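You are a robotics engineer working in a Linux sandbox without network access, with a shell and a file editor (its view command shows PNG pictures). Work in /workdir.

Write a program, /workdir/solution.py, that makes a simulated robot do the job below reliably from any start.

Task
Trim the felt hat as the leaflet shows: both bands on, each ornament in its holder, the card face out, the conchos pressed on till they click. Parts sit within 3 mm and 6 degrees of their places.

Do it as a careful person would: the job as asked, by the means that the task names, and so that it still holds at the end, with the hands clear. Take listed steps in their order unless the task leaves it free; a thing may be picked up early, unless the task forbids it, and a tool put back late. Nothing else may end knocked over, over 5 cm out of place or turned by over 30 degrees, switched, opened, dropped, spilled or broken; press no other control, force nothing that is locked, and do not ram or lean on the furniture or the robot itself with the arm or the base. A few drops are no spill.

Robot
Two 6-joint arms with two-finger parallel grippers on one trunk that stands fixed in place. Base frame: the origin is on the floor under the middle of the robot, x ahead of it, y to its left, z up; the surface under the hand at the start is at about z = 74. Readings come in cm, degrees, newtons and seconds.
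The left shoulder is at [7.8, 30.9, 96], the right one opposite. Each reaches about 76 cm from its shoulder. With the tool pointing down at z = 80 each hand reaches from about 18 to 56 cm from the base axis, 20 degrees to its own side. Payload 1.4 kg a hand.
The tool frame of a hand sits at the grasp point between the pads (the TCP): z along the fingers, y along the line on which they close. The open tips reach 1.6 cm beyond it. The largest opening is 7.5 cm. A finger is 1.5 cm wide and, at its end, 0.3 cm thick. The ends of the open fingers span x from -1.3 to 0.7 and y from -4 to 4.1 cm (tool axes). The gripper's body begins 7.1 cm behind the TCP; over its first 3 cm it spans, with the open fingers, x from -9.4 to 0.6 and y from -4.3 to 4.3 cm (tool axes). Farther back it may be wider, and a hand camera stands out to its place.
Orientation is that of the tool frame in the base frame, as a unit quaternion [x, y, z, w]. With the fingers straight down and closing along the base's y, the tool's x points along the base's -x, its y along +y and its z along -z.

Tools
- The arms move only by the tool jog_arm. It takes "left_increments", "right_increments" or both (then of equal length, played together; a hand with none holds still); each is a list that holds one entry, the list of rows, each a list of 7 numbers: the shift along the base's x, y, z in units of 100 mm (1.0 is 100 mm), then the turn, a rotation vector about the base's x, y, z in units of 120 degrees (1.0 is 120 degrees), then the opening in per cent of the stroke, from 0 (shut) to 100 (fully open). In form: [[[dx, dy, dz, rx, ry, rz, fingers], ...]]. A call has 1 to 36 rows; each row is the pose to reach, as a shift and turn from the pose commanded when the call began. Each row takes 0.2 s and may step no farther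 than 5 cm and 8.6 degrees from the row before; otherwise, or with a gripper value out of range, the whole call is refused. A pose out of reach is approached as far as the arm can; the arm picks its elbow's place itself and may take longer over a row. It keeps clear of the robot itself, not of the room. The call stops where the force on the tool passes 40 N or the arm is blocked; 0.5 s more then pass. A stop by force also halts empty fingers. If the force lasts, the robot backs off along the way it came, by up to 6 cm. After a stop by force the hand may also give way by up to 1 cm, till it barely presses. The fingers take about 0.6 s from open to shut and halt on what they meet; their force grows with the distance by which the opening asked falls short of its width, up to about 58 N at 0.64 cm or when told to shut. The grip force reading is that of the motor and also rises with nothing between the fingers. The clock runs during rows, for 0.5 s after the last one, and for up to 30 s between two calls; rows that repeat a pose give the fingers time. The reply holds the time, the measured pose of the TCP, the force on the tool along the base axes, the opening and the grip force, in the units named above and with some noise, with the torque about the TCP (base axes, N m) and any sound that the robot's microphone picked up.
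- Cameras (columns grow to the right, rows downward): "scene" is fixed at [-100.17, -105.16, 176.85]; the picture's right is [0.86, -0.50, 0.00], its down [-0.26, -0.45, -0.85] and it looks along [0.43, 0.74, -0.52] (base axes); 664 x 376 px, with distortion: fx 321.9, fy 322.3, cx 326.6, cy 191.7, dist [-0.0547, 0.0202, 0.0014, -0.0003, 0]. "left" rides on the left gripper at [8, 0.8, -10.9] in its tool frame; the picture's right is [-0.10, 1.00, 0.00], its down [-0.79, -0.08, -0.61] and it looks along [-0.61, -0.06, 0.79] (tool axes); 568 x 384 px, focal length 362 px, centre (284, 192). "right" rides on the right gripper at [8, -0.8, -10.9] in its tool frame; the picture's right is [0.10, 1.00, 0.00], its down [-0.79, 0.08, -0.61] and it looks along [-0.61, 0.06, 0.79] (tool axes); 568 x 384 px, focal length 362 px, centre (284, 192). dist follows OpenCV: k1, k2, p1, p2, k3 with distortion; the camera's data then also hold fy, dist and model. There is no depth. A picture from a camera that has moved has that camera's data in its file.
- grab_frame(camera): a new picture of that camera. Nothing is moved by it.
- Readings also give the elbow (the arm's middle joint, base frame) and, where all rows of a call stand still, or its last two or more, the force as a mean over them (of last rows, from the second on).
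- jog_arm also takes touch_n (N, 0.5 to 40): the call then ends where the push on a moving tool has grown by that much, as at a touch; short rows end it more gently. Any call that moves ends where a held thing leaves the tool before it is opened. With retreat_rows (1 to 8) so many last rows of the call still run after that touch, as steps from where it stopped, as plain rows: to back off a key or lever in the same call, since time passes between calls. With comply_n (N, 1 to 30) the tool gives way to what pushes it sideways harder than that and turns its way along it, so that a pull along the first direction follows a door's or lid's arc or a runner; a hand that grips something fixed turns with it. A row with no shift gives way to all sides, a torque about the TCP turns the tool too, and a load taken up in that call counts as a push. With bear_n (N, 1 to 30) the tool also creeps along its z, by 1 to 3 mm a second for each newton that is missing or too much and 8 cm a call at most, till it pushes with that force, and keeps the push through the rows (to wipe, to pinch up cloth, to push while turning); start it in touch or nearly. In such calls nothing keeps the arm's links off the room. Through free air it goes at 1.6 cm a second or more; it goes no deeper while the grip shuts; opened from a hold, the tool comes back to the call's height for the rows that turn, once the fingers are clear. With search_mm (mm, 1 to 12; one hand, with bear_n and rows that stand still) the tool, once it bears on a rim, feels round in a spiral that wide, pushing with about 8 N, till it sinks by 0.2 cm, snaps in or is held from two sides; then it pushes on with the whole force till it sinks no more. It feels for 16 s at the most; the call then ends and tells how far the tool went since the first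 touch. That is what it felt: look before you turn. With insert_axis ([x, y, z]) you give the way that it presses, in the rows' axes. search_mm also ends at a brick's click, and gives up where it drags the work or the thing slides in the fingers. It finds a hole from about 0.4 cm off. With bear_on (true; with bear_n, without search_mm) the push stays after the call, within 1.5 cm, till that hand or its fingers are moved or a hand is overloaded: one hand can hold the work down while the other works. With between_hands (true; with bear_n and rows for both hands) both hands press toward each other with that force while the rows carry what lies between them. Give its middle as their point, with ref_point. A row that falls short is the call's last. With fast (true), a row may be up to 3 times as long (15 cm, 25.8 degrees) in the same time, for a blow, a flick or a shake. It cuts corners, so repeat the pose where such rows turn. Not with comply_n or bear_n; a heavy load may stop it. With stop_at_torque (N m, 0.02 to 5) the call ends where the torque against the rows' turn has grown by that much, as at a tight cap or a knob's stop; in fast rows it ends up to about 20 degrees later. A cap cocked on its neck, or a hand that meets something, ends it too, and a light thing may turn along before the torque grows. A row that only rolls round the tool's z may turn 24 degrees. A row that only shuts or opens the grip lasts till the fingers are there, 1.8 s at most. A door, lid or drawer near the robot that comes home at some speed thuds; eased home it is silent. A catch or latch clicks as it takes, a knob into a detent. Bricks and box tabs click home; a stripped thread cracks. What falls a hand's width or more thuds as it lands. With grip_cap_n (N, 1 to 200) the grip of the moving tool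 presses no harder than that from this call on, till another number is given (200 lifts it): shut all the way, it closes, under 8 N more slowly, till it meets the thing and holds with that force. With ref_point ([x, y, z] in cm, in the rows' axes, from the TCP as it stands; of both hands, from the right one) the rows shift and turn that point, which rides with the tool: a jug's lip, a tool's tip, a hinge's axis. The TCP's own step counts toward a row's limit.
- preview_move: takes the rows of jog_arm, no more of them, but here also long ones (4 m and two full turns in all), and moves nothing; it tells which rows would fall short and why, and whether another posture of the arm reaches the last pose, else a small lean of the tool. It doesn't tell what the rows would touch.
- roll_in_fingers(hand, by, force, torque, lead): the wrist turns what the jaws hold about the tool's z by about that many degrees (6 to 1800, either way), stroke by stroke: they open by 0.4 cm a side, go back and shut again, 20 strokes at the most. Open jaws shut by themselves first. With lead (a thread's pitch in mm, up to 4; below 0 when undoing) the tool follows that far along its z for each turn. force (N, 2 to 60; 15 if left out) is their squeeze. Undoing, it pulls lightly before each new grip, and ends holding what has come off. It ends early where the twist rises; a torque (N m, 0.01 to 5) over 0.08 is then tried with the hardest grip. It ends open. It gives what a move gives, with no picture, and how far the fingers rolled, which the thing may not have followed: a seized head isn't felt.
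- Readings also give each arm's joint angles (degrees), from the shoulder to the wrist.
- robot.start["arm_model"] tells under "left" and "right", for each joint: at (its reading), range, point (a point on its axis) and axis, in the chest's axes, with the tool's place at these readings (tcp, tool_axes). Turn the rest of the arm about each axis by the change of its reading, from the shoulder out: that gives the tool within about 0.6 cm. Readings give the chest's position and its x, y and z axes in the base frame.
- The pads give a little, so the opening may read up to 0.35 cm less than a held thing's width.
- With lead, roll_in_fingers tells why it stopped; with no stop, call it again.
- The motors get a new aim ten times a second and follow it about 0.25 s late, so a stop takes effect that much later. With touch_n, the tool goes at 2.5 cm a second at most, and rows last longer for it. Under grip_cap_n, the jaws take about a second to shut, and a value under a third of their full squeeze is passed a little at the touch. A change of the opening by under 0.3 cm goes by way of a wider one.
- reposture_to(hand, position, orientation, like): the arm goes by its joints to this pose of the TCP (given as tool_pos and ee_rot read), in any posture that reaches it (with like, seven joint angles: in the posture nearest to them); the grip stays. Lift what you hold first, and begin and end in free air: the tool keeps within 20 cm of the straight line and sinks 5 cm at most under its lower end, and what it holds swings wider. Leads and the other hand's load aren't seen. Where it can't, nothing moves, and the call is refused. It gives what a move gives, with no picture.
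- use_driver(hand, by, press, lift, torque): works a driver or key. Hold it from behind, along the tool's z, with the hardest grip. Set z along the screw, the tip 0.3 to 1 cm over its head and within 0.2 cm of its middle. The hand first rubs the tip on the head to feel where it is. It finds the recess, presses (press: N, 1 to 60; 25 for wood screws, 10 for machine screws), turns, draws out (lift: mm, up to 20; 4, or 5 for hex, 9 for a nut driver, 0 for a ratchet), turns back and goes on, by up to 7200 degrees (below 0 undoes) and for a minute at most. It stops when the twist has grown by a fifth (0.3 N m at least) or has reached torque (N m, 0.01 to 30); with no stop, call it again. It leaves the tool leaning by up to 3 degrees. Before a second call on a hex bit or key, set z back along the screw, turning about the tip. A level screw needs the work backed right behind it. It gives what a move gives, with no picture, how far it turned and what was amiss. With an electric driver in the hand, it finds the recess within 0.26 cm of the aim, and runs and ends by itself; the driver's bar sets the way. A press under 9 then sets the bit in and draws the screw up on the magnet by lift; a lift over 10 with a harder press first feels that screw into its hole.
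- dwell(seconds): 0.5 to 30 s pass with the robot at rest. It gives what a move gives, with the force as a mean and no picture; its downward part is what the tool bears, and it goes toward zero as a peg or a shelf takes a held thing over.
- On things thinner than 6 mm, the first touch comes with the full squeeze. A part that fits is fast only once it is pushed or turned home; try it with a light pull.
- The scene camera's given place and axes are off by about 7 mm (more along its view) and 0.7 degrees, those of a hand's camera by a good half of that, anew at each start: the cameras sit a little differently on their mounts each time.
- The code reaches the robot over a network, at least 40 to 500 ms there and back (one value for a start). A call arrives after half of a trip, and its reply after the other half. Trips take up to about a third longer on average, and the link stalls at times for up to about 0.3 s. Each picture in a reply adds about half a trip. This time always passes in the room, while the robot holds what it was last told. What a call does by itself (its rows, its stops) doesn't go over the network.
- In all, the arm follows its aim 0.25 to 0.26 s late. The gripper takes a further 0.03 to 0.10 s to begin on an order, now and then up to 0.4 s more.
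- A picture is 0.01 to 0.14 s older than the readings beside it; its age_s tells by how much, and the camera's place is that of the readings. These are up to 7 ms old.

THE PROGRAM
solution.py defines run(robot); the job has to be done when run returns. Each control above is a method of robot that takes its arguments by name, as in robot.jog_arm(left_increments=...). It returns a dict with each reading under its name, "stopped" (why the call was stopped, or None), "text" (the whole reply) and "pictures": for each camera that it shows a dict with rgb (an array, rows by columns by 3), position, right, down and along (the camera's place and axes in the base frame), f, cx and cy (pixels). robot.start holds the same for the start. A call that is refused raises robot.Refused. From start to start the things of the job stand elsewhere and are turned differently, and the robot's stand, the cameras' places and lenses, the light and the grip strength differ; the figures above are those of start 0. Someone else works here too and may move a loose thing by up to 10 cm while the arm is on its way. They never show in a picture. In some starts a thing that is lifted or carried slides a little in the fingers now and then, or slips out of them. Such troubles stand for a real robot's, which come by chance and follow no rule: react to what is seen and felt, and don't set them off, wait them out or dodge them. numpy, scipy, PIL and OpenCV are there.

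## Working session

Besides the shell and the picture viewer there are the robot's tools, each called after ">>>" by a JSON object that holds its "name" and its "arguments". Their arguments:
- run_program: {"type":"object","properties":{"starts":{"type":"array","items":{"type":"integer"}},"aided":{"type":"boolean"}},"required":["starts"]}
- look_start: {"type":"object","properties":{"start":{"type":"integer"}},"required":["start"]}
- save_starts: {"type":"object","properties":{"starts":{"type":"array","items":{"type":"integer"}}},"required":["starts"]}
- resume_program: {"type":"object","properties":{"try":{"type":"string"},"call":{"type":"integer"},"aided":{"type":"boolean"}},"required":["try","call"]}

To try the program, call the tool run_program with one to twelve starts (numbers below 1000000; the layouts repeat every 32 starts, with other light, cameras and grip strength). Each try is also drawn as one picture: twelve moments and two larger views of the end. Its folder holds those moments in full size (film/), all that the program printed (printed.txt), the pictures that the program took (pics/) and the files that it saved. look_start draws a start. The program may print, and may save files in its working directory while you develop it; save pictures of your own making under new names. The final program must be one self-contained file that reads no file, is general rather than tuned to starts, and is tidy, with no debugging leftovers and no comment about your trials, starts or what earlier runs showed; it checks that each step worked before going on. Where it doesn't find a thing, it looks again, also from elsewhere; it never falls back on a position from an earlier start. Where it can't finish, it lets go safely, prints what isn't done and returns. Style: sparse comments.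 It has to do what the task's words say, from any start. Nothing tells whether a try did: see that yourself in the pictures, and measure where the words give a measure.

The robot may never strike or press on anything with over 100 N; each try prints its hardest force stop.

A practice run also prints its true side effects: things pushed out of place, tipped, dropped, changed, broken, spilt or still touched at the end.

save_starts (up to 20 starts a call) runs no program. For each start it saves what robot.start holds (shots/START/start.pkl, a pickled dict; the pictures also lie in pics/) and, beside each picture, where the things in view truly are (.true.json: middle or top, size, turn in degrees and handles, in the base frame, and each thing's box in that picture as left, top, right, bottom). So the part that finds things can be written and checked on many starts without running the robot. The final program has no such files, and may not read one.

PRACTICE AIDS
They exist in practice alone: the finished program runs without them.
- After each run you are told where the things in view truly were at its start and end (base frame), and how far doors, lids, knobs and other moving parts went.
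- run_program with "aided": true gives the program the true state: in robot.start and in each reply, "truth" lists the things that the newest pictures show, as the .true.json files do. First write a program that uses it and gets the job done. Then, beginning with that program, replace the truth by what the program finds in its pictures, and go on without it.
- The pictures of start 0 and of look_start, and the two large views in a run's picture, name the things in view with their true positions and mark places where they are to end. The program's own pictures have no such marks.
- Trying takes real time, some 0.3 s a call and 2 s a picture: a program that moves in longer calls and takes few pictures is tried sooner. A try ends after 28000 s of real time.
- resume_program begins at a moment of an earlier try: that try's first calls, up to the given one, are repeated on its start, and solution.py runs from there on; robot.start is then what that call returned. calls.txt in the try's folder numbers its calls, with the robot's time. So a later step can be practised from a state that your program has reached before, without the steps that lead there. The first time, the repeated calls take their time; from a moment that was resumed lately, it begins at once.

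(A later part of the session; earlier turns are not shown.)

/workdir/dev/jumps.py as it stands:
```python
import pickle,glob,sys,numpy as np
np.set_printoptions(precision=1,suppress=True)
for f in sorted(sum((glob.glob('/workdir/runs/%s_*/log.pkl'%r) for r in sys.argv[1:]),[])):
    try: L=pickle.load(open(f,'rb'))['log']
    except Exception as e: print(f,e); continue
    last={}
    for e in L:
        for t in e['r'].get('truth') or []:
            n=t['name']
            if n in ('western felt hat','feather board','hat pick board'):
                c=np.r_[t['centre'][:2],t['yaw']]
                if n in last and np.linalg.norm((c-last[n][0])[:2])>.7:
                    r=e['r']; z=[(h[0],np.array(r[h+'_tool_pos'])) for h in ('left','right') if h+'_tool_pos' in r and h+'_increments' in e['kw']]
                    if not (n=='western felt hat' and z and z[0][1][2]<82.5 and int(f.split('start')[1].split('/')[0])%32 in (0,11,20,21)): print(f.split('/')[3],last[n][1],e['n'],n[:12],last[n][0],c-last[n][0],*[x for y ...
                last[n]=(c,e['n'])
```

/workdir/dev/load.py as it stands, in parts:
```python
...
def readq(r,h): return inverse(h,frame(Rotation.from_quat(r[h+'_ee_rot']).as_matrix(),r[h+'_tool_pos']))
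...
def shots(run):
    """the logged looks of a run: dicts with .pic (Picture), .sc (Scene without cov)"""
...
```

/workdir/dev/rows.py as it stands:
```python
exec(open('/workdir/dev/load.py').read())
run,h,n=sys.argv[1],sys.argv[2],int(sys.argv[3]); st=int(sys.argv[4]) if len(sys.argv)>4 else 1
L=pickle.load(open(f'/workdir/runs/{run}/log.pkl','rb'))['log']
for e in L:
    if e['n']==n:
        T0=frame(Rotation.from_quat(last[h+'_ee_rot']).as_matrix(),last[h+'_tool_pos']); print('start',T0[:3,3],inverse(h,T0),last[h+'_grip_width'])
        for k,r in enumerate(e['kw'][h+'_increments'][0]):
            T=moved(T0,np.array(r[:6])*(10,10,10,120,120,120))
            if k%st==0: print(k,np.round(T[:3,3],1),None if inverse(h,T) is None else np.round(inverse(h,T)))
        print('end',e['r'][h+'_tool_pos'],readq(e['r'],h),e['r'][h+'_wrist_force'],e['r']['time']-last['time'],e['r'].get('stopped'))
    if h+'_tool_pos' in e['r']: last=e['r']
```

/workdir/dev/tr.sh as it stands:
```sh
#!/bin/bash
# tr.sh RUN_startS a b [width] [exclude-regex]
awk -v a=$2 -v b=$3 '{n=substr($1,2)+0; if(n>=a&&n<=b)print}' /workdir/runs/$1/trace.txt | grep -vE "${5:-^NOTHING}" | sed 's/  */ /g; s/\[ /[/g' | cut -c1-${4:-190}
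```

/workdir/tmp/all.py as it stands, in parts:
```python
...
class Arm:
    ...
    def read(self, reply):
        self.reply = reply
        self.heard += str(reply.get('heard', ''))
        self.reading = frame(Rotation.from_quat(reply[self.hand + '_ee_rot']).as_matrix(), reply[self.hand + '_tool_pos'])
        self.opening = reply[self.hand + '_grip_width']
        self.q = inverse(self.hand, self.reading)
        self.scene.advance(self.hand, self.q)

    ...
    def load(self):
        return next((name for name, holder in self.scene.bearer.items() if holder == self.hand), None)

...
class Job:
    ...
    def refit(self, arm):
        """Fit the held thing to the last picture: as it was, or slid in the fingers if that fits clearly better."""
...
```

View /workdir/runs/043_start315/film.png

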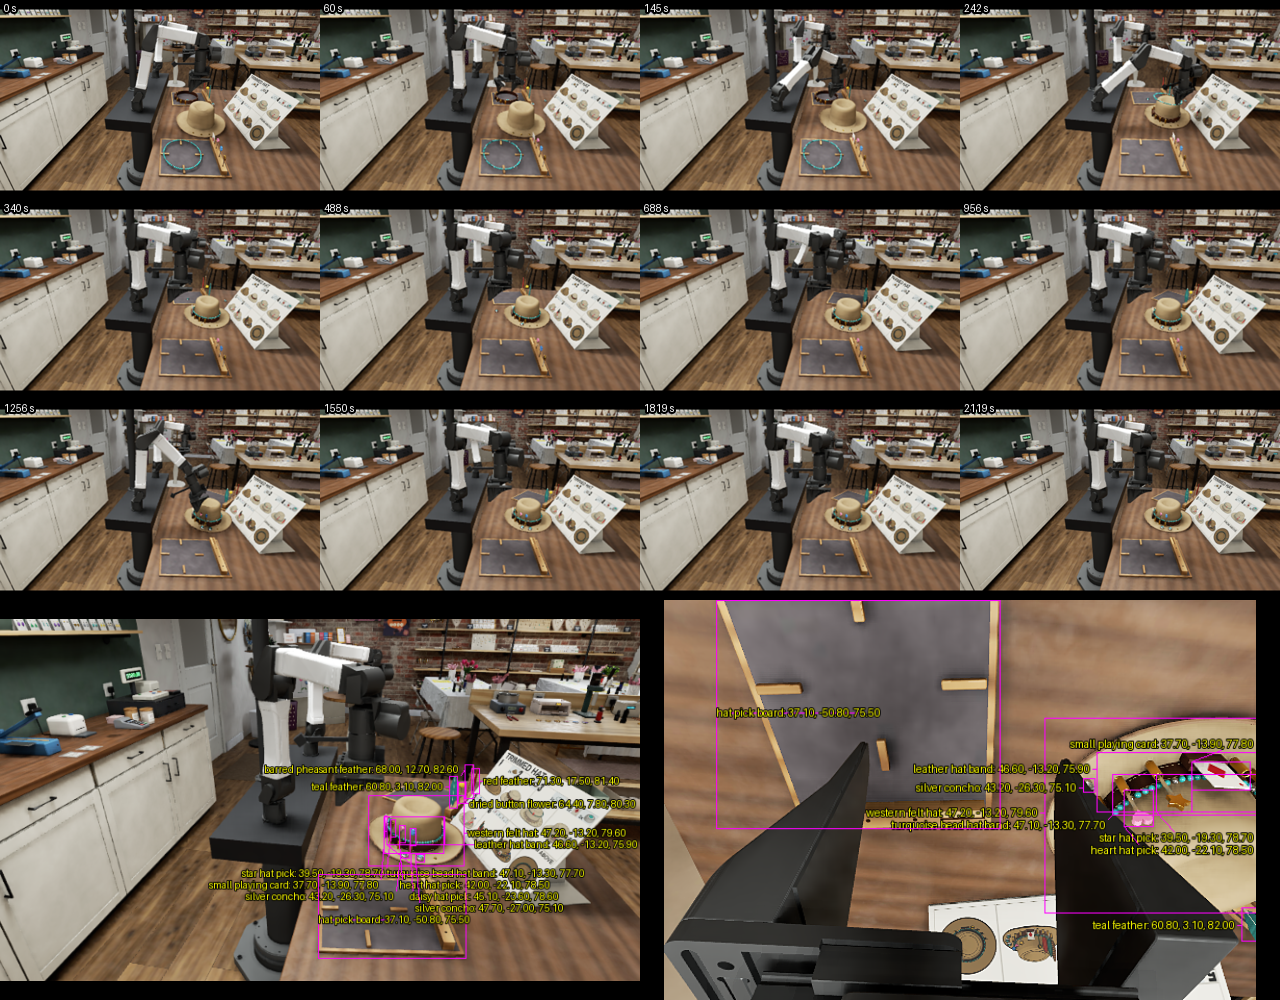

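```bash
cd /workdir; dev/tr.sh 043_start315 343 570 260; python3 dev/jumps.py 043 2>/dev/null | grep -A8 315 | head -20; sed -n 345,352p runs/043_start315/calls.txt; sed -n 560,572p runs/043_start315/calls.txt; ls runs/043_start315/pics | awk -F_ '$1>340 && $1<590'; cat dev/ov.py | head -40; cat dev/load.py
```

```text
[343 569s] check concho 2 leather 0/16 hat 38/39 concho 31/40 ([13.84 -0.11 1.1 ] 0)
[343 569s] DONE concho 2
[349 587s] regain feather board [-0.13 0.64 0. 0. 0. -0.18] 18 20 | ((36.60 17.60 75.90) -79.00 0 (74.00 77.80))
[349 587s] inspect concho 3 ((30 0) (40 25)) [52.88 8.73 74.55] ([53.1 9.5 75.3] 0)
[566 591s] plan drag concho 3 left (7.89) [1.75 3.03 0. ] -25 (-90 10 (-25 -18.75))
[568 631s] CALL ["left joints allow a turn about the tool's z of: [110.0, -120.0]", 'stops so far: 1', 'stopped in row 30 (left hand): the arm was blocked; the commanded pose is now the measured one']
[569 632s] FAILED concho 3 the left arm stopped on its way: stopped in row 30 (left hand): the arm was blocked; the commanded pose is now the measured one
043_start315 26 27 western felt [ 42.5 -19.  -90. ] [ 1.5  4.2 -1. ] r [ 41.3 -33.9  89. ]
043_start315 86 87 western felt [ 43.9 -14.6 -91. ] [3.2 5.1 7. ] r [ 46.1 -24.3  89.3]
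043_start315 86 91 feather boar [ 36.7  15.2 -82. ] [-0.1  2.3  3. ] r [ 34.3 -17.4  94.4]
043_start315 567 568 western felt [ 46.8  -9.4 -85. ] [ 0.5 -3.4 -3. ] l [59.1  2.9 84.6]
043_start315 567 568 feather boar [ 37.1  17.8 -78. ] [ 13.3  -2.8 -22. ] l [59.1  2.9 84.6]
043_start315 728 731 feather boar [  50.8   15.2 -103. ] [  4.8   0.5 -13. ] l [68.7  2.9 82.8]
043_start315 738 739 feather boar [  55.8   15.7 -117. ] [ 0.9  0.3 -2. ] l [69.8  3.2 84.2]
043_start315 739 740 feather boar [  56.7   16.  -119. ] [-0.5  1.1 -6. ] l [68.4  3.4 85.2]
345 579.4 s jog_arm
346 580.8 s jog_arm
347 580.9 s grab_frame
348 587.9 s jog_arm
349 588.0 s grab_frame
350 591.0 s jog_arm
351 591.1 s preview_move
352 591.2 s preview_move
560 618.9 s preview_move
561 619.0 s preview_move
562 619.2 s preview_move
563 619.3 s preview_move
564 619.4 s preview_move
565 619.5 s preview_move
566 619.7 s preview_move
567 624.1 s jog_arm
568 631.2 s jog_arm
569 632.1 s reposture_to
570 633.3 s jog_arm
571 637.1 s jog_arm
572 640.6 s jog_arm
344_right.json
344_right.png
354_right.json
354_right.png
362_right.json
362_right.png
370_right.json
370_right.png
377_right.json
377_right.png
382_left.json
382_left.png
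384_left.json
384_left.png
exec(open('/workdir/dev/load.py').read())
# usage: [raw] cols start:n ... (run prefix from env R) -> overlays of whole pictures
R=os.environ.get('R','028'); C={}; out=[]; raw='raw' in sys.argv; k=float(os.environ.get('K',1.0))
for a in sys.argv[1:]:
    if ':' not in a: continue
    st,n=a.split(':')
    if st not in C: C[st]=shots(f'{R}_start{st}')[0]
    s=min(C[st],key=lambda s:abs(s['n']-int(n)))
    I=cv2.resize(s['data']['rgb'],None,fx=k,fy=k,interpolation=cv2.INTER_CUBIC) if raw else overlay(s['sc'],s['pic'],k)
    cv2.putText(I,'%s:%d %s'%(st,s['n'],s['hand']),(3,14),0,.55,(0,255,0),2); out.append(I)
    print(st,s['n'],' '.join('%s %d/%d'%(k[:8],*v) for k,v in s['counts'].items() if v[1]))
tile(out,int(os.environ.get('C',3)))
import sys,pickle,glob,time,os
_src=''.join(open(f).read() for f in sorted(glob.glob('/workdir/dev/src/[0-9]*.py'))); open('/workdir/tmp/all.py','w').write(_src); exec(compile(_src,'/workdir/tmp/all.py','exec'))
np.set_printoptions(precision=2,suppress=True,linewidth=200)
TRUE={'hat':'western felt hat','leather band':'leather hat band','bead band':'turquoise bead hat band','feather board':'feather board','pick board':'hat pick board','leaflet':'hat trimming leaflet',
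 'pheasant':'barred pheasant feather','teal':'teal feather','red':'red feather','flower':'dried button flower','star':'star hat pick','heart':'heart hat pick','daisy':'daisy hat pick','card':'small playing card'}
def readq(r,h): return inverse(h,frame(Rotation.from_quat(r[h+'_ee_rot']).as_matrix(),r[h+'_tool_pos']))
def oldlog(f,n=None):
    st,L=pickle.load(open(f,'rb')); S=[e for e in L if e['kind']=='shot'][:n]; tr={}
    for r in [st]+[e['g'] for e in S]:
        for t in r.get('truth',[]): tr[t['name'] if 'concho' not in t['name'] else ('concho',)+tuple(t['centre'])]=t
    return st,[Picture(e['h'],e['g']['pictures'][e['h']],readq(e['r'],e['h']),e['r'][e['h']+'_grip_width']) for e in S],tr
def truepose(n,tr):
    t=tr[TRUE[n]]; T=flat(*t['centre'][:2],{'leather band':74.8,'bead band':76}.get(n,74),t['yaw'])
    return T@shift(y=0.45) if n=='leather band' else T
def overlay(sc,p,k=2,names=None):
    I=cv2.resize(np.clip(p.rgb,0,255).astype(np.uint8),None,fx=k,fy=k,interpolation=cv2.INTER_CUBIC)
    for n in names or sc.bearer:
        eye=sc.eye(n,p.hand); E=sc.in_view(n,p,eye)
        if not len(E): continue
        u,nn,_=sight(E,eye,p); o,s=p.find_edges(E,u,nn,2,.65*(n=='hat'))
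        for a,ok in zip(u,(s>.1)&(abs(o)<.9)): cv2.circle(I,tuple(np.rint((a+.5)*k-.5).astype(int)),1,(0,255,0) if ok else (255,0,255),-1)
    return I
def tile(ims,cols,out='/workdir/tmp/a.png'):
    ims=list(ims); ims+=[0*ims[0]]*(-len(ims)%cols); cv2.imwrite(out,np.vstack([np.hstack(ims[i:i+cols]) for i in range(0,len(ims),cols)])[...,::-1])
import json
from PIL import Image
def shots(run):
    """the logged looks of a run: dicts with .pic (Picture), .sc (Scene without cov)"""
    L=pickle.load(open(f'/workdir/runs/{run}/log.pkl','rb'))
    grabs=[e['n'] for e in L['log'] if e['name']=='grab_frame']
    files=sorted(f for f in glob.glob(f'/workdir/runs/{run}/pics/*.png') if not os.path.basename(f).startswith('000_'))
    files.sort(key=lambda f:int(os.path.basename(f).split('_')[0])); files=dict(zip(grabs,files[-len(grabs):]))
    out=[]
    for s in L['shots']:
        f=files.get(s['n'],'/workdir/shots/0/pics/000_%s.png'%s['hand']); j=json.load(open(f[:-4]+'.json')); rgb=np.array(Image.open(f).convert('RGB'))
        k=lambda *a: next(j[x] for x in a if x in j)
        s['data']=dict(rgb=rgb,f=k('f','fx'),cx=j['cx'],cy=j['cy']); s['file']=os.path.basename(f)[:-4]
        s['pic']=Picture(s['hand'],s['data'],s['q'],s['opening']); sc=Scene(); sc.__dict__.update(s['scene']); sc.bearer=s['scene'].get('bearer',s['scene'].get('holder'))
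        if 'cov' not in s['scene']: sc.cov=np.zeros((6*len(sc.slot),)*2)
        for h in HANDS:
            if (h,'stand') not in sc.slot: sc.assume((h,'stand'),np.eye(4),(.01,)*6)
        s['sc']=sc; s['tr']={t['name']:t for t in s.get('truth') or []}; out.append(s)
    return out,L
def rectify(s,T,xr,zr,k=40,grid=True):
    """picture on the plane y=0 of frame T"""
    x,z=np.meshgrid(np.arange(xr[0],xr[1],1/k),np.arange(zr[1],zr[0],-1/k))
    u=s['pic'].project(carry(inv(s['sc'].camera(s['hand']))@T,np.stack([x,0*x,z],-1))).astype(np.float32)
    I=cv2.remap(s['data']['rgb'],u[...,0],u[...,1],cv2.INTER_CUBIC)
    if grid:
        for a in range(int(np.ceil(xr[0])),int(np.ceil(xr[1]))):
            for b in range(int(np.ceil(zr[0])),int(np.ceil(zr[1]))):
                cv2.circle(I,(int(round((a-xr[0])*k)),int(round((zr[1]-b)*k))),1,(0,255,0),-1)
        for b in range(int(np.ceil(zr[0])),int(np.ceil(zr[1]))): cv2.putText(I,str(b),(0,int((zr[1]-b)*k)+4),0,.4,(255,255,255),1)
    return I

def revive(run,n):
    """a Job as it was at call n of a run (no robot)"""
    S,L=shots(run); s=[s for s in S if s['n']<=n][-1]; k=int(run.split('start')[1])%32
    class R: start=pickle.load(open('/workdir/shots/%d/start.pkl'%(k if k!=5 else 37),'rb'))
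    job=Job(R); job.scene.adopt(s['sc'].copy()); Arm.allows=lambda *a:True
    for h,a in job.arms.items():
        a.q=job.scene.joints[h]
        a.picture=[t for t in S if t['n']<=n and t['hand']==h][-1]['pic']
    return job,S,L
trace=lambda *a:None
tc=tru=lambda *a:None
```

```bash
cd /workdir; R=043 C=2 K=1.2 python3 dev/ov.py 315:347 315:349
```

```text
315 347 feather  32/39 pheasant 0/26 flower 19/20 teal 52/70 bead ban 12/19 hat 19/32 concho 3 13/28
315 349 feather  18/20 teal 24/37 leather  69/91 bead ban 29/52 hat 44/54 leaflet 0/13 concho 3 29/41
```

View /workdir/tmp/a.png

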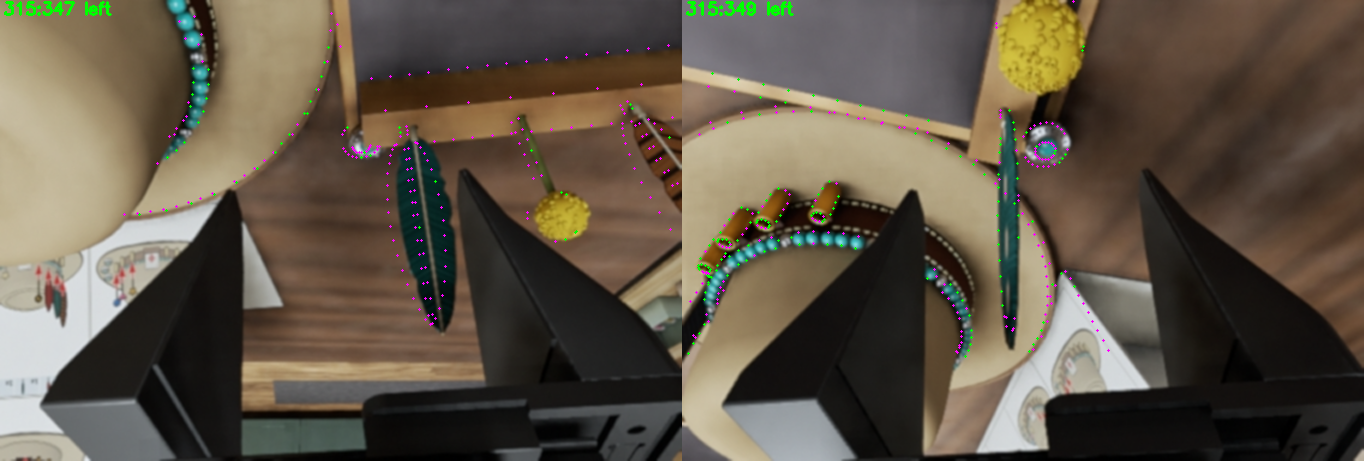

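```bash
cd /workdir; python3 dev/rows.py 043_start315 left 567 3 | head -20; cat dev/harness.py | head -80; python3 - <<'E'
exec(open('/workdir/dev/load.py').read())
S,L=shots('043_start315')
last=None
for s in S:
    c=[(np.round(t['centre'],1).tolist(),t.get('size'),t.get('tilt')) for t in (s.get('truth') or []) if 'concho' in t['name'] and t['centre'][0]>48 and t['centre'][0]<58 and t['centre'][1]>0]
    if c and c!=last and s['n']<600: print(s['n'],c); last=c
print([t for t in S[0]['truth'] if 'concho' in t['name']])
E
```

```text
start [51.26 12.31 85.63] [-23.83  65.6   31.41  81.02  -2.48 -39.95] 3.27
0 [51.3 12.3 85.6] [-24.  66.  31.  81.  -2. -40.]
end [51.13, 12.41, 85.48] [-23.69  65.87  31.26  81.41  -2.76 -40.03] [-2.4, 0.2, 1.0] 33.10000000000002 None

# ======== dev harness (not part of the final program)
import pickle, traceback, zlib, base64, time
np.set_printoptions(precision=2,suppress=True,linewidth=200)
TRUE={'hat':'western felt hat','leather band':'leather hat band','bead band':'turquoise bead hat band','feather board':'feather board','pick board':'hat pick board','leaflet':'hat trimming leaflet',
 'pheasant':'barred pheasant feather','teal':'teal feather','red':'red feather','flower':'dried button flower','star':'star hat pick','heart':'heart hat pick','daisy':'daisy hat pick','card':'small playing card'}
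class Spy:
    def __init__(s,robot):
        s.r=robot; s.start=dict(robot.start); s.Refused=robot.Refused; s.log=[]; s.truth={}; s.n=0; s.scene=None; s.note(robot.start); s.t=0
    def note(s,r):
        for t in r.get('truth',[]): s.truth[t['name'] if 'concho' not in t['name'] else s.ckey(t)]=t
    def ckey(s,t):
        near=[k for k,u in s.truth.items() if isinstance(k,tuple) and np.linalg.norm(np.subtract(u['centre'],t['centre']))<1.5]
        if near: return near[0]
        return ('concho',len(s.truth)+s.n*100)
    def __getattr__(s,name):
        def call(**kw):
            r=getattr(s.r,name)(**kw); s.n+=1; s.note(r); s.t=r.get('time',s.t)
            s.log.append(dict(n=s.n,name=name,kw=kw,r={k:v for k,v in r.items() if k!='pictures'}))
            if name!='preview_move' and (r.get('stopped') or 'sound' in r.get('text','') or 'short' in r.get('text','')): say('CALL',[l[:150] for l in r['text'].splitlines() if not l.startswith(('left_','right_','chest','time','truth'))])
            return r
        return call
SPY=[None]; SHOTS=[]; MARKS={}
TF=open('trace.txt','w')
def say(*a): print('[%d %ds]'%(SPY[0].n,SPY[0].t),*a,flush=True,file=TF)
_look=Arm.look
def look(self):
    out=_look(self); p=self.picture
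    SHOTS.append(dict(n=SPY[0].n,hand=self.hand,q=p.q,opening=p.opening,scene=self.scene.copy().__dict__,counts=out,truth=SPY[0].log[-1]['r'].get('truth')))
    SHOTS[-1]['t']=SPY[0].t
    SHOTS[-1]['scene']['cov']=SHOTS[-1]['scene']['cov'].astype(np.float32)
    return out
Arm.look=look
def cnt(r,*names): return ' '.join('%s %d/%d'%(k[:7],*v) for k,v in (r or {}).items() if v[1] and (not names or k in names))
def tru(n):
    t=SPY[0].truth.get(TRUE.get(n,n)); return t and (t['centre'],t['yaw'],t['tilt'],t['foot_top_z'])
def truepose(n):
    t=SPY[0].truth[TRUE[n]]; T=flat(*t['centre'][:2],{'leather band':t['centre'][2]-1.4,'bead band':t['centre'][2]}.get(n,74),t['yaw'])
    return T@shift(y=0.45) if n=='leather band' else T
def dev_main(robot,body):
    SPY[0]=Spy(robot)
    if not robot.start.get('pictures',{}).get('left') or not robot.start['pictures'].get('right'):
        SPY[0].start['pictures']={c:SPY[0].grab_frame(camera=c)['pictures'][c] for c in ('scene','left','right')}
    try: body(SPY[0])
    except Exception: print(traceback.format_exc()[-500:]); say(traceback.format_exc())
    finally: pickle.dump(dict(log=SPY[0].log,shots=SHOTS,marks=MARKS,truth0=robot.start.get('truth')),open('log.pkl','wb'))

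def setup(robot):
    sc=Scene(); A={h:Arm(robot,sc,h) for h in HANDS}
    for h in HANDS: sc.track('fingers',A[h].picture)
    for n in ('feather board','pick board','hat','leather band','bead band'): sc.put(n,truepose(n),(.05,.05,.02,.03,.03,.4))
    for n in ('leather band','bead band'):
        if np.hypot(*(sc[n]-sc['hat'])[:2,3])<3: sc.put(n,SEATS[n][1]@turn('z',heading(sc[n])-heading(sc['hat'])),(.1,.1,.03,.1,.1,1),'hat')
    for n,(b,x) in RACKS.items(): sc.put(n,shift(x,11.78,.8),(.06,.06,.02,2.5,2.5,4),b)
    for h,b in (('left','feather board'),('right','pick board')):
        c=carry(sc[b],(0,-4,0))
        for dx,dy,z,yaw in ((-1,0,99,0),(0,4,96,-55),(0,-4,96,55)):
            A[h].travel(aim((c[0]+dx,c[1]+dy,z),yaw),7.5); r=A[h].look(); sc.track('fingers',A[h].picture)
    if TRUE['leaflet'] in SPY[0].truth: sc.put('leaflet',truepose('leaflet'),(.1,.1,.02,.03,.03,.6))
    return sc,A
def where(n,ref='leather band'):
    t=SPY[0].truth[TRUE[n]]; return carry(inv(truepose(ref)),t['centre']),t['yaw']-SPY[0].truth[TRUE[ref]]['yaw'],t['tilt'],t['foot_top_z'][0]

def fmt(x,name=None):
    if isinstance(x,dict): return cnt(x,name,'leather band','hat','feather board','pick board')
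    if isinstance(x,(float,np.floating)): return '%.2f'%x
    if isinstance(x,(tuple,list)): return '('+' '.join(fmt(y) for y in x)+')'
    return str(x)
def trace(tag,*a):
    name=a[0] if a and isinstance(a[0],str) else None
    try: extra=where(name) if name in RACKS and TRUE[name] in SPY[0].truth else (tru(name),) if name in TRUE and tru(name) else ()
    except Exception: extra=()
    say(tag,*[fmt(x,name) for x in a],*(['|'] if extra else []),*map(fmt,extra))
    if tag=='FAILED': print(SPY[0].n,int(SPY[0].t),tag,*a,flush=True)
def tc(point,ref=None):
    C=[t for k,t in SPY[0].truth.items() if isinstance(k,tuple)]
    if not C: return None
    t=min(C,key=lambda t:np.linalg.norm(np.array(t['centre'])-point)); c=np.array(t['centre'])
    return (carry(inv(truepose(ref)),c) if ref and TRUE[ref] in SPY[0].truth else c),t['tilt']
def setup_job(robot):
3 [([52.8, 6.1, 75.3], [2.4, 2.4, 1.0], 0)]
89 [([53.1, 9.4, 75.3], [2.4, 2.4, 1.0], 0)]
115 [([53.1, 9.5, 75.3], [2.4, 2.4, 1.0], 0)]
[{'name': 'silver concho', 'centre': [63.3, 15.3, 74.5], 'size': [2.4, 2.4, 1.0], 'yaw': 103.0, 'tilt': 0, 'foot_top_z': [74.0, 75.0]}, {'name': 'silver concho', 'centre': [52.8, 6.1, 75.3], 'size': [2.4, 2.4, 1.0], 'yaw': -83.0, 'tilt': 0, 'foot_top_z': [74.8, 75.8]}, {'name': 'silver concho', 'centre': [34.3, 9.5, 75.3], 'size': [2.4, 2.4, 1.0], 'yaw': -82.0, 'tilt': 0, 'foot_top_z': [74.8, 75.8]}]
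```

```bash
cd /workdir; dev/tr.sh 043_start294 20 130 220 | head -70; python3 dev/jumps.py 043 2>/dev/null | grep 294
```

```text
[22 72s] found pick board [31.36 -43.83 74. ] -90.93 | ((31.00 -44.60 75.50) -92.00 0 (74.00 77.00))
[22 72s] found bead band [26.69 -43.69 76.09] -91.10 | ((26.60 -44.40 76.00) -92.00 0 (75.60 76.40))
[26 102s] found hat [37.46 -13.75 74. ] -90.01 | ((37.50 -14.00 79.60) -90.00 0 (74.00 85.20))
[26 102s] leaflet ([66.33 -11.54 74. ] -92.48)
[26 102s] DONE survey
[28 123s] studs 0.22 0 pick bo 25/25 hat 62/81
[28 123s] DONE hat | ((37.50 -14.00 79.60) -90.00 0 (74.00 85.20))
[34 132s] plan leather band left [-2.26 -8.1 3.01] 173.36 32.50 (5.19) | ((26.00 30.20 76.20) 94.00 4 (74.00 78.30))
[36 137s] take leather band feather 31/36 leather 64/124 | ((26.00 30.20 76.20) 94.00 4 (74.00 78.30))
[38 139s] take leather band feather 32/35 leather 61/122 | ((26.00 30.20 76.20) 94.00 4 (74.00 78.30))
[47 150s] grip leather band 0.21 [0.4 1.15 0.36 -1.51 0.75 1.08] | ((27.20 30.40 76.20) 94.00 1 (74.70 77.70))
[49 152s] refit leather band (0.00 60) [-0.44 0. 0.3 -0.5 -3.06 1.12] | ((27.20 30.50 79.80) 94.00 1 (78.10 81.50))
[52 166s] look leather band pick bo 0/77 hat 0/18 | ((36.70 -13.10 87.70) -90.00 2 (85.90 89.50))
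[52 166s] refit leather band (0.00 61) [0.02 -0.02 0.16 0.65 0.08 -0.22] | ((36.70 -13.10 87.70) -90.00 2 (85.90 89.50))
[56 171s] FAILED leather band the hat is not where it was | ((36.70 -13.10 86.80) -89.00 2 (85.10 88.60))
[65 209s] found hat [37.65 -14.17 74. ] -89.88 | ((37.50 -14.00 79.60) -90.00 0 (74.00 85.20))
[68 226s] studs 0.19 0 pick bo 24/25 hat 60/80
[71 236s] look leather band pick bo 51/69 hat 18/25 | ((39.70 -10.80 89.60) -80.00 24 (83.40 95.80))
[71 236s] refit leather band (0.00 0) [0. 0. 0. 0. 0. 0.] | ((39.70 -10.80 89.60) -80.00 24 (83.40 95.80))
[75 241s] look leather band pick bo 43/70 hat 16/22 | ((39.40 -11.10 88.80) -79.00 29 (81.90 95.70))
[75 241s] refit leather band (0.00 0) [0. 0. 0. 0. 0. 0.] | ((39.40 -11.10 88.80) -79.00 29 (81.90 95.70))
[79 246s] look leather band pick bo 37/69 hat 12/24 | ((39.20 -12.00 86.70) -78.00 43 (77.90 95.50))
[79 246s] refit leather band (0.00 0) [0. 0. 0. 0. 0. 0.] | ((39.20 -12.00 86.70) -78.00 43 (77.90 95.50))
[83 251s] look leather band pick bo 0/14 hat 0/20 | ((37.90 -12.30 84.20) -86.00 51 (73.20 95.20))
[83 251s] refit leather band (0.00 0) [0. 0. 0. 0. 0. 0.] | ((37.90 -12.30 84.20) -86.00 51 (73.20 95.20))
[85 254s] release leather band 4.60 [0.54 0.17 4.8 0.65 -0.78 -0.16] | ((37.30 -12.50 84.20) -90.00 52 (72.50 95.80))
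[95 274s] check leather 0/179 pick bo 14/19 hat 0/87
[98 277s] check leather 0/117 pick bo 42/75 hat 41/56
[98 277s] band leather band [0. 0. 0. -0. 0. -0.] | ((37.70 -15.40 81.50) -93.00 36 (72.40 90.60))
[98 277s] FAILED leather band the leather band is not seated | ((37.70 -15.40 81.50) -93.00 36 (72.40 90.60))
[102 284s] check leather 0/169 pick bo 25/43 hat 54/80
[105 289s] check leather 0/96 pick bo 85/115 hat 33/50
[105 289s] band leather band [0. 0. 0. -0. 0. -0.] | ((37.70 -15.40 81.50) -93.00 36 (72.40 90.60))
[105 289s] FAILED leather band no hand can bring the leather band to the hat | ((37.70 -15.40 81.50) -93.00 36 (72.40 90.60))
[109 297s] check leather 0/132 pick bo 33/46 hat 53/79
[112 301s] check leather 0/83 pick bo 83/113 hat 37/50
[112 301s] band leather band [0. 0. 0. -0. 0. -0.] | ((37.70 -15.40 81.50) -93.00 36 (72.40 90.60))
[112 301s] FAILED leather band no hand can bring the leather band to the hat | ((37.70 -15.40 81.50) -93.00 36 (72.40 90.60))
[116 309s] check leather 0/169 pick bo 33/41 hat 57/83
[119 313s] check leather 0/96 pick bo 88/114 hat 35/50
[119 313s] band leather band [0. 0. 0. 0. -0. -0.] | ((37.70 -15.40 81.50) -93.00 36 (72.40 90.60))
[119 313s] FAILED leather band no hand can bring the leather band to the hat | ((37.70 -15.40 81.50) -93.00 36 (72.40 90.60))
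043_start294 75 76 western felt [ 37.5 -14.  -90. ] [ 1.3 -1.3  0. ] l [31.7 -9.9 87.2]
043_start294 79 80 western felt [ 38.8 -15.3 -90. ] [ 1.2 -1.2 -2. ] l [ 30.8 -10.7  83.3]
```

```bash
cd /workdir; python3 - <<'E'
exec(open('/workdir/dev/load.py').read())
S,L=shots('043_start294')
for e in L['log']:
    if 44<=e['n']<=72 and e['name']!='preview_move':
        r=e['r']; t=[t for t in r.get('truth',[]) if 'leather' in t['name']]
        print(e['n'],e['name'],r.get('left_tool_pos'),np.round(readq(r,'left')) if 'left_ee_rot' in r else '',r.get('left_grip_width'),[(x['centre'],x['yaw'],x['tilt']) for x in t])
for s in S:
    if s['hand']=='left' and s['n']<90: print(s['n'],s['sc'].value['left','offset'],s['sc'].value['left','play'],s['sc'].value['left','stand'][:3,3])
E
R=043 C=3 K=0.9 python3 dev/ov.py 294:38 294:49 294:52 294:56 294:65 294:71
```

```text
44 jog_arm [33.78, 28.94, 77.99] [-11.  19. 134.  28.  29.  97.] 2.24 [([26.3, 30.2, 76.2], 95.0, 0)]
45 jog_arm [33.79, 28.93, 77.99] [-11.  19. 134.  28.  29.  97.] 2.24 [([26.3, 30.2, 76.2], 95.0, 0)]
46 jog_arm [34.73, 28.77, 77.94] [-11.  19. 133.  26.  29.  97.] 0.26 [([27.2, 30.4, 76.2], 94.0, 1)]
47 jog_arm [34.73, 28.73, 77.94] [-11.  19. 133.  26.  29.  97.] 0.21 [([27.2, 30.4, 76.2], 94.0, 1)]
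48 jog_arm [34.79, 28.73, 81.78] [-11.  13. 130.  36.  29.  97.] 0.21 [([27.2, 30.5, 79.8], 94.0, 1)]
49 grab_frame None  None [([27.2, 30.5, 79.8], 94.0, 1)]
50 jog_arm [30.97, 8.38, 100.53] [-36.  16.  80.  77. -10.  -0.] 0.21 [([36.1, 13.2, 97.8], -31.0, 19)]
51 jog_arm [29.8, -9.68, 90.07] [-53.  40.  69.  58. -27. -40.] 0.21 [([36.7, -13.1, 87.7], -90.0, 2)]
52 grab_frame None  None [([36.7, -13.1, 87.7], -90.0, 2)]
53 jog_arm [29.73, -9.75, 89.15] [-53.  40.  71.  55. -27. -40.] 0.21 [([36.7, -13.2, 86.8], -90.0, 1)]
54 jog_arm [29.82, -9.69, 89.07] [-53.  40.  72.  55. -26. -40.] 0.21 [([36.7, -13.1, 86.7], -90.0, 2)]
55 jog_arm [29.79, -9.67, 89.2] [-53.  40.  72.  55. -26. -40.] 0.21 [([36.7, -13.1, 86.8], -89.0, 2)]
56 grab_frame None  None [([36.7, -13.1, 86.8], -89.0, 2)]
57 jog_arm [29.84, -9.63, 93.89] [-53.  40.  61.  66. -26. -40.] 0.21 [([36.7, -13.1, 91.6], -89.0, 2)]
58 jog_arm [25.26, 43.36, 100.96] [ 31.   3.  95.  85.  -1. -29.] 0.21 [([25.5, 52.2, 99.0], 11.0, 30)]
59 jog_arm [25.25, 43.36, 100.96] [ 31.   3.  95.  85.  -1. -29.] 0.21 [([25.5, 52.2, 99.0], 11.0, 30)]
60 jog_arm [27.3, -0.11, 94.9] [-54.  20.  88.  60.  -2.   1.] 0.21 [([33.7, 2.9, 93.4], -44.0, 15)]
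61 grab_frame None  None [([33.7, 2.9, 93.4], -44.0, 15)]
62 jog_arm [25.32, 43.52, 100.99] [ 31.   3.  95.  85.  -1. -29.] 0.21 [([25.5, 52.4, 99.1], 11.0, 30)]
63 jog_arm [25.27, 43.51, 101.0] [ 31.   3.  95.  85.  -1. -29.] 0.21 [([25.5, 52.4, 99.1], 11.0, 30)]
64 jog_arm [39.37, 3.26, 94.92] [-38.  37.  61.  77. -15. -59.] 0.21 [([46.9, 0.4, 93.6], -89.0, 16)]
65 grab_frame None  None [([46.9, 0.4, 93.6], -89.0, 16)]
66 jog_arm [25.12, 43.31, 101.25] [ 31.   3.  95.  86.  -2. -29.] 0.21 [([25.3, 52.2, 99.2], 11.0, 29)]
67 jog_arm [25.08, 43.32, 101.24] [ 31.   3.  95.  86.  -2. -29.] 0.21 [([25.3, 52.2, 99.2], 11.0, 30)]
68 grab_frame None  None [([25.3, 52.2, 99.2], 11.0, 30)]
69 jog_arm [34.59, -5.88, 94.64] [-49.  30.  75.  56. -19. -55.] 0.28 [([41.9, -9.6, 95.0], -93.0, 18)]
70 jog_arm [32.13, -8.47, 90.72] [-51.  39.  68.  58. -22. -38.] 0.28 [([39.7, -10.8, 89.6], -80.0, 24)]
71 grab_frame None  None [([39.7, -10.8, 89.6], -80.0, 24)]
72 jog_arm [31.87, -8.89, 89.93] [-52.  39.  70.  56. -22. -38.] 0.27 [([39.5, -11.0, 89.0], -79.0, 28)]
3 [0. 0. 0. 0. 0. 0.] [0. 0. 0. 0. 0. 0.] [0. 0. 0.]
5 [-0. -0. -0. -0. -0. -0.] [-0. -0. -0. -0. -0. -0.] [-0. -0. -0.]
7 [-0. -0. -0. -0. -0. -0.] [-0. -0. -0. -0. -0. -0.] [-0. -0. -0.]
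9 [-0. -0. -0. -0. -0. -0.] [-0. -0. -0. -0. -0. -0.] [-0. -0. -0.]
11 [-0.27 -0.22 -0.76 -2.65  1.04 -1.23] [ 0.04  0.06  0.01 -0.1   0.22  0.03] [-1.19 -0.95 -0.1 ]
13 [-0.24 -0.16 -0.69 -2.72  0.96 -1.41] [-0.06  0.08  0.03  0.01 -0.01 -0.01] [-1.19 -0.93 -0.08]
36 [-0.23 -0.77  0.17 -2.97  1.1  -1.16] [-0.07 -0.02  0.03 -0.05 -0.27  0.2 ] [-0.92 -0.33 -0.02]
38 [-0.24 -0.71  0.24 -3.1   1.15 -1.16] [-0.06  0.01  0.05 -0.   -0.16  0.22] [-0.96 -0.36  0.04]
42 [-0.25 -0.68  0.17 -3.08  1.16 -1.14] [-0.05  0.02  0.04 -0.03 -0.18  0.2 ] [-0.98 -0.38  0.04]
49 [-0.27 -0.66  0.17 -3.08  1.17 -1.13] [-0.09  0.04  0.03  0.   -0.2   0.04] [-0.99 -0.38  0.05]
52 [-0.27 -0.66  0.17 -3.08  1.17 -1.13] [-0.  0.  0.  0. -0.  0.] [-0.99 -0.38  0.05]
56 [-0.27 -0.66  0.17 -3.08  1.17 -1.13] [-0.  0.  0.  0. -0.  0.] [-0.99 -0.38  0.05]
61 [-0.55 -0.92  0.51 -3.09  1.14 -0.88] [-0.02  0.08  0.14  0.3   0.31 -0.19] [-0.86 -0.1   0.01]
65 [-0.51 -0.79  0.33 -3.07  1.2  -1.05] [-0.03  0.09  0.06  0.02  0.65 -0.22] [-0.86 -0.11 -0.03]
71 [-0.48 -0.77  0.48 -3.07  1.22 -1.  ] [ 0.18  0.18  0.13  0.21  0.67 -0.02] [-0.69  0.02 -0.05]
75 [-0.46 -0.79  0.51 -3.08  1.2  -1.02] [ 0.2   0.17  0.13  0.21  0.71 -0.04] [-0.67  0.04 -0.05]
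79 [-0.46 -0.79  0.55 -3.12  1.19 -1.03] [ 0.15  0.09  0.1   0.16  0.51 -0.02] [-0.66  0.06 -0.04]
83 [-0.47 -0.79  0.57 -3.13  1.2  -1.01] [0.07 0.04 0.05 0.09 0.22 0.  ] [-0.67  0.06 -0.04]
294 38 feather  32/35 red 0/15 leather  61/122
294 49 feather  25/34 red 22/43
294 52 pick boa 0/77 card 0/43 heart 0/33 daisy 0/46 star 0/31 bead ban 0/78 hat 0/18
294 56 pick boa 0/75 card 0/32 heart 0/35 daisy 0/45 star 0/30 bead ban 0/73 hat 0/22
294 65 pick boa 12/12 card 10/18 heart 18/34 hat 74/84 leaflet 20/42
294 71 pick boa 51/69 card 27/37 heart 21/35 daisy 39/40 star 21/27 bead ban 59/74 hat 18/25
```

View /workdir/tmp/a.png

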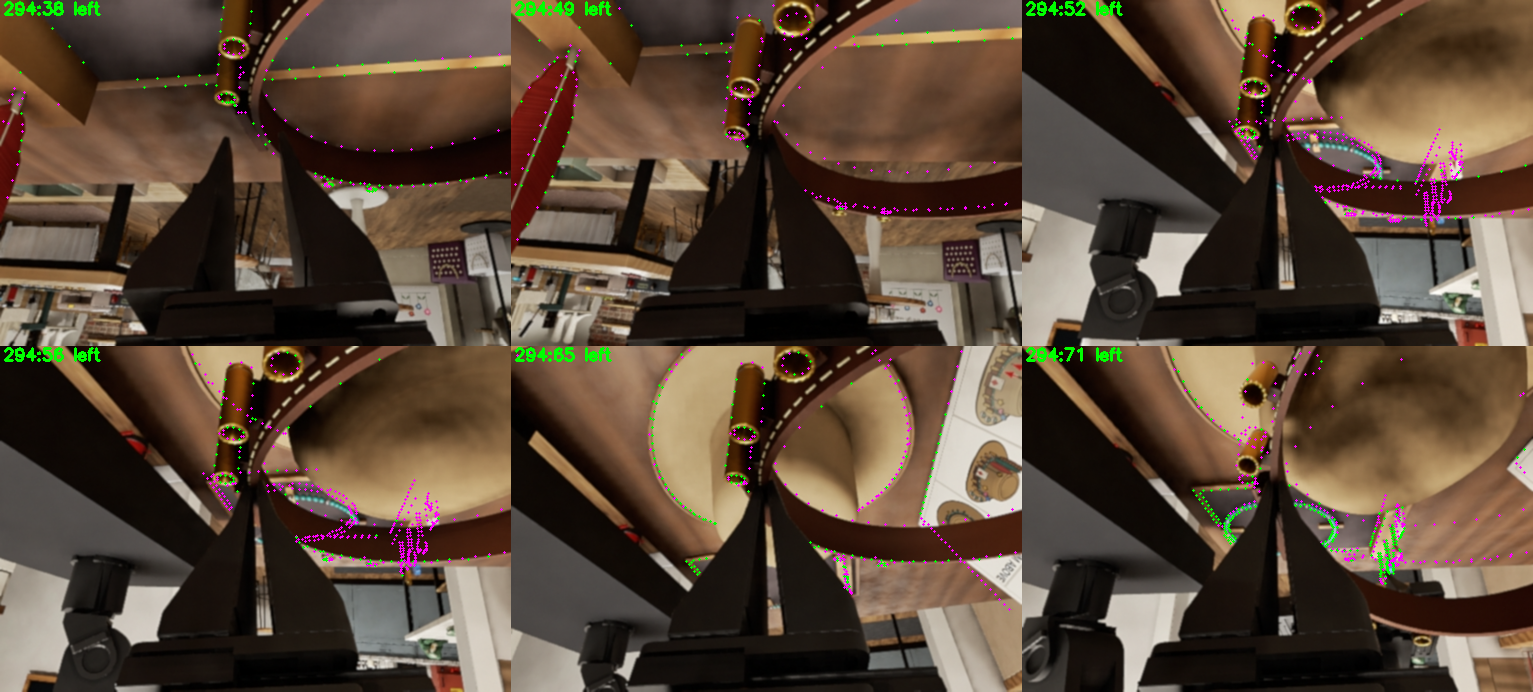

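```bash
cd /workdir; grep -h "refit.*band (0.00 0)" runs/04*/trace.txt runs/03[5-9]*/trace.txt | wc -l;  grep -h "refit.*band" runs/04*/trace.txt runs/03[5-9]*/trace.txt | wc -l; grep -c "refit.*band (0.00 0)" runs/04*/trace.txt runs/03[5-9]*/trace.txt | grep -v ":0"; grep -c "refit concho . (0.00 0)" runs/04*/trace.txt | grep -v ":0"; grep -E "spot|inspect|drag|fetch|FAILED|over" runs/043_start297/trace.txt | cut -c1-200 | head -30; grep -l "plan drag" runs/0[34]*/trace.txt | while read f; do s=${f##*start}; s=${s%%/*}; echo "$f L$((s%32)) $(grep 'plan drag' $f | cut -c1-110 | tr '\n' ';')"; done | tail -22
```

```text
44
352
runs/040_start260/trace.txt:5
runs/040_start267/trace.txt:5
runs/040_start285/trace.txt:5
runs/043_start294/trace.txt:4
runs/043_start297/trace.txt:3
runs/043_start303/trace.txt:1
runs/043_start317/trace.txt:5
runs/035_start231/trace.txt:1
runs/035_start235/trace.txt:5
runs/035_start240/trace.txt:5
runs/035_start255/trace.txt:5
runs/040_start256/trace.txt:1
runs/040_start257/trace.txt:1
runs/040_start258/trace.txt:2
runs/040_start260/trace.txt:1
runs/040_start270/trace.txt:1
runs/040_start278/trace.txt:4
runs/040_start280/trace.txt:5
runs/043_start289/trace.txt:1
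runs/043_start300/trace.txt:1
runs/043_start303/trace.txt:2
runs/043_start308/trace.txt:1
runs/043_start310/trace.txt:2
runs/043_start312/trace.txt:6
[171 343s] spot [44.81 41.48 74.  ] 0.00 27
[173 346s] spot [53.82 26.26 74.  ] 0.00 33
[183 377s] spot [17.33 -8.89 74.  ] 0.00 0
[187 392s] spot [17.38 -8.78 74.  ] 0.00 24
[192 407s] inspect concho 1 ((62 0) (65 0)) [44.97 41.53 74.01] ([44.7 41.7 74.5] 0)
[195 409s] fetch concho 1 0.00 left 0.00
[301 534s] inspect concho 2 ((61 0) (62 0)) [53.98 26.4  74.  ] ([53.8 26.6 74.5] 0)
[304 536s] fetch concho 2 0.00 left 0.00
[378 657s] inspect concho 3 ((29 0)) [17.51 -8.37 74.  ] ([17.6 -8.2 74.5] 0)
[994 881s] FAILED concho 3 a concho is out of reach
[1345 1408s] inspect concho 3 ((27 0)) [17.48 -8.2  74.  ] ([17.6 -8.2 74.5] 0)
[1951 1521s] FAILED concho 3 a concho is out of reach
runs/031_start89/trace.txt L25 [108 231s] plan drag concho 1 left (2.40) [-8.  0.  0.] 42 (-90 0 (42 18.90));
runs/033_start169/trace.txt L9 [1112 719s] plan drag concho 3 left (10.07) [ 2.47 -2.47  0.  ] 26 (90 -28 (26 11.70));[1855 865s] plan drag concho 3 right (6.44) [3.5 0.  0. ] 54 (90 0 (54 40.50));[2475 969s] plan drag concho 3 right (8.13) [ 2.47 -2.47  0.  ] 42 (90 -15 (42 18.90));
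runs/033_start184/trace.txt L24 [333 523s] plan drag concho 2 left (1.31) [-3.5  0.   0. ] 35 (-90 0 (35 26.25));[904 1498s] plan drag concho 3 left (1.74) [-4.76  2.75  0.  ] 42 (90 0 (42 31.50));[984 1570s] plan drag concho 3 left (1.31) [-3.03  1.75  0.  ] 35 (90 0 (35 35));
runs/033_start185/trace.txt L25 [222 449s] plan drag concho 1 left (5.78) [-8.  0.  0.] 42 (-90 0 (42 18.90));
runs/035_start246/trace.txt L22 [427 617s] plan drag concho 2 left (6.21) [-10.63  -2.85   0.  ] 42 (-90 -15 (42 18.90));[670 883s] plan drag concho 3 left (6.07) [1.75 3.03 0.  ] 0 (-90 15 (0 0));
runs/035_start248/trace.txt L24 [430 654s] plan drag concho 3 left (4.98) [-3.03  1.75  0.  ] 35 (90 0 (35 26.25));[528 733s] plan drag concho 3 left (3.42) [-3.38  0.91  0.  ] 35 (-90 0 (35 26.25));[631 807s] plan drag concho 3 left (3.22) [-3.5  0.   0. ] 26 (-90 0 (26 11.70));
runs/035_start250/trace.txt L26 [608 733s] plan drag concho 3 left (6.93) [2.47 2.47 0.  ] -25 (-90 15 (-25 -18.75));
runs/040_start257/trace.txt L1 [255 348s] plan drag concho 1 left (7.98) [-0. -8.  0.] -25 (90 18 (-25 -11.25));[928 999s] plan drag concho 2 left (2.22) [-7.73  2.07  0.  ] 42 (90 0 (42 18.90));[1097 1214s] plan drag concho 3 left (13.60) [-10.63  -2.85   0.  ] 54 (90 28 (54 24.30));[1213 1294s] plan drag concho 3 left (2.61) [-7.73  2.07  0.  ] 48 (-90 0 (48 21.60));[1358 1378s] plan drag concho 3 left (1.94) [-5.31  1.42  0.  ] 35 (-90 0 (35 15.75));
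runs/040_start278/trace.txt L22 [428 604s] plan drag concho 3 left (4.51) [ 0.91 -3.38  0.  ] 0 (90 18 (0 0));[632 670s] plan drag concho 3 left (6.07) [0.91 3.38 0.  ] -25 (-90 10 (-25 -18.75));[820 762s] plan drag concho 3 left (1.64) [0.  3.5 0. ] 0 (-90 18 (0 0));
runs/040_start280/trace.txt L24 [373 466s] plan drag concho 2 left (1.42) [-3.5  0.   0. ] 35 (-90 0 (35 26.25));[538 632s] plan drag concho 3 left (5.35) [-3.03  1.75  0.  ] 35 (90 0 (35 26.25));[638 691s] plan drag concho 3 left (4.58) [-3.38  0.91  0.  ] 35 (90 28 (35 26.25));[754 747s] plan drag concho 3 left (3.14) [-3.5  0.   0. ] 26 (-90 -10 (26 11.70));
runs/040_start282/trace.txt L26 [474 590s] plan drag concho 3 left (6.43) [1.75 3.03 0.  ] 0 (-90 18 (0 0));[661 712s] plan drag concho 3 left (7.12) [0.91 3.38 0.  ] 0 (-90 18 (0 0));
runs/040_start283/trace.txt L27 [538 639s] plan drag concho 3 right (4.93) [2.47 2.47 0.  ] -25 (-90 0 (-25 -25));
runs/043_start289/trace.txt L1 [282 417s] plan drag concho 1 left (14.60) [ -0. -11.   0.] 0 (90 18 (0 0));[370 509s] plan drag concho 1 right (6.07) [-0.  -3.5  0. ] 48 (90 28 (48 36.00));[454 595s] plan drag concho 1 right (6.70) [-0.  -3.5  0. ] 48 (90 28 (48 36.00));[675 832s] plan drag concho 2 left (2.06) [-8.  0.  0.] 42 (-90 0 (42 18.90));[770 926s] plan drag concho 2 left (2.09) [-3.5  0.   0. ] 26 (-90 0 (26 19.50));[1546 2008s] plan drag concho 3 left (4.99) [-12.12   7.     0.  ] 59 (90 0 (59 26.55));[1657 2093s] plan drag concho 3 left (3.60) [-9.53  5.5   0.  ] 59 (90 0 (59 26.55));[1766 2176s] plan drag concho 3 left (2.20) [-7.73  2.07  0.  ] 48 (90 0 (48 36.00));[1874 2257s] plan drag concho 3 left (1.31) [-3.38  0.91  0.  ] 35 (90 0 (35 35));
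runs/043_start310/trace.txt L22 [410 498s] plan drag concho 3 left (6.17) [1.75 3.03 0.  ] 15 (-90 10 (15 6.75));
runs/043_start312/trace.txt L24 [321 420s] plan drag concho 2 left (1.32) [-3.5  0.   0. ] 35 (-90 0 (35 26.25));[510 598s] plan drag concho 3 left (6.71) [-3.03  1.75  0.  ] 35 (90 0 (35 26.25));[597 663s] plan drag concho 3 left (3.66) [-5.5  0.   0. ] 35 (-90 -10 (35 15.75));
runs/043_start313/trace.txt L25 [236 448s] plan drag concho 1 left (6.11) [-6.93  4.    0.  ] 48 (90 0 (48 21.60));[358 543s] plan drag concho 1 left (3.72) [-3.5  0.   0. ] 26 (-90 0 (26 19.50));
runs/043_start314/trace.txt L26 [468 612s] plan drag concho 3 right (6.61) [-0.  -3.5  0. ] 42 (90 18 (42 31.50));
runs/043_start315/trace.txt L27 [566 591s] plan drag concho 3 left (7.89) [1.75 3.03 0.  ] -25 (-90 10 (-25 -18.75));[728 888s] plan drag concho 3 left (6.21) [-3.5  0.   0. ] 35 (-90 -18 (35 26.25));
```

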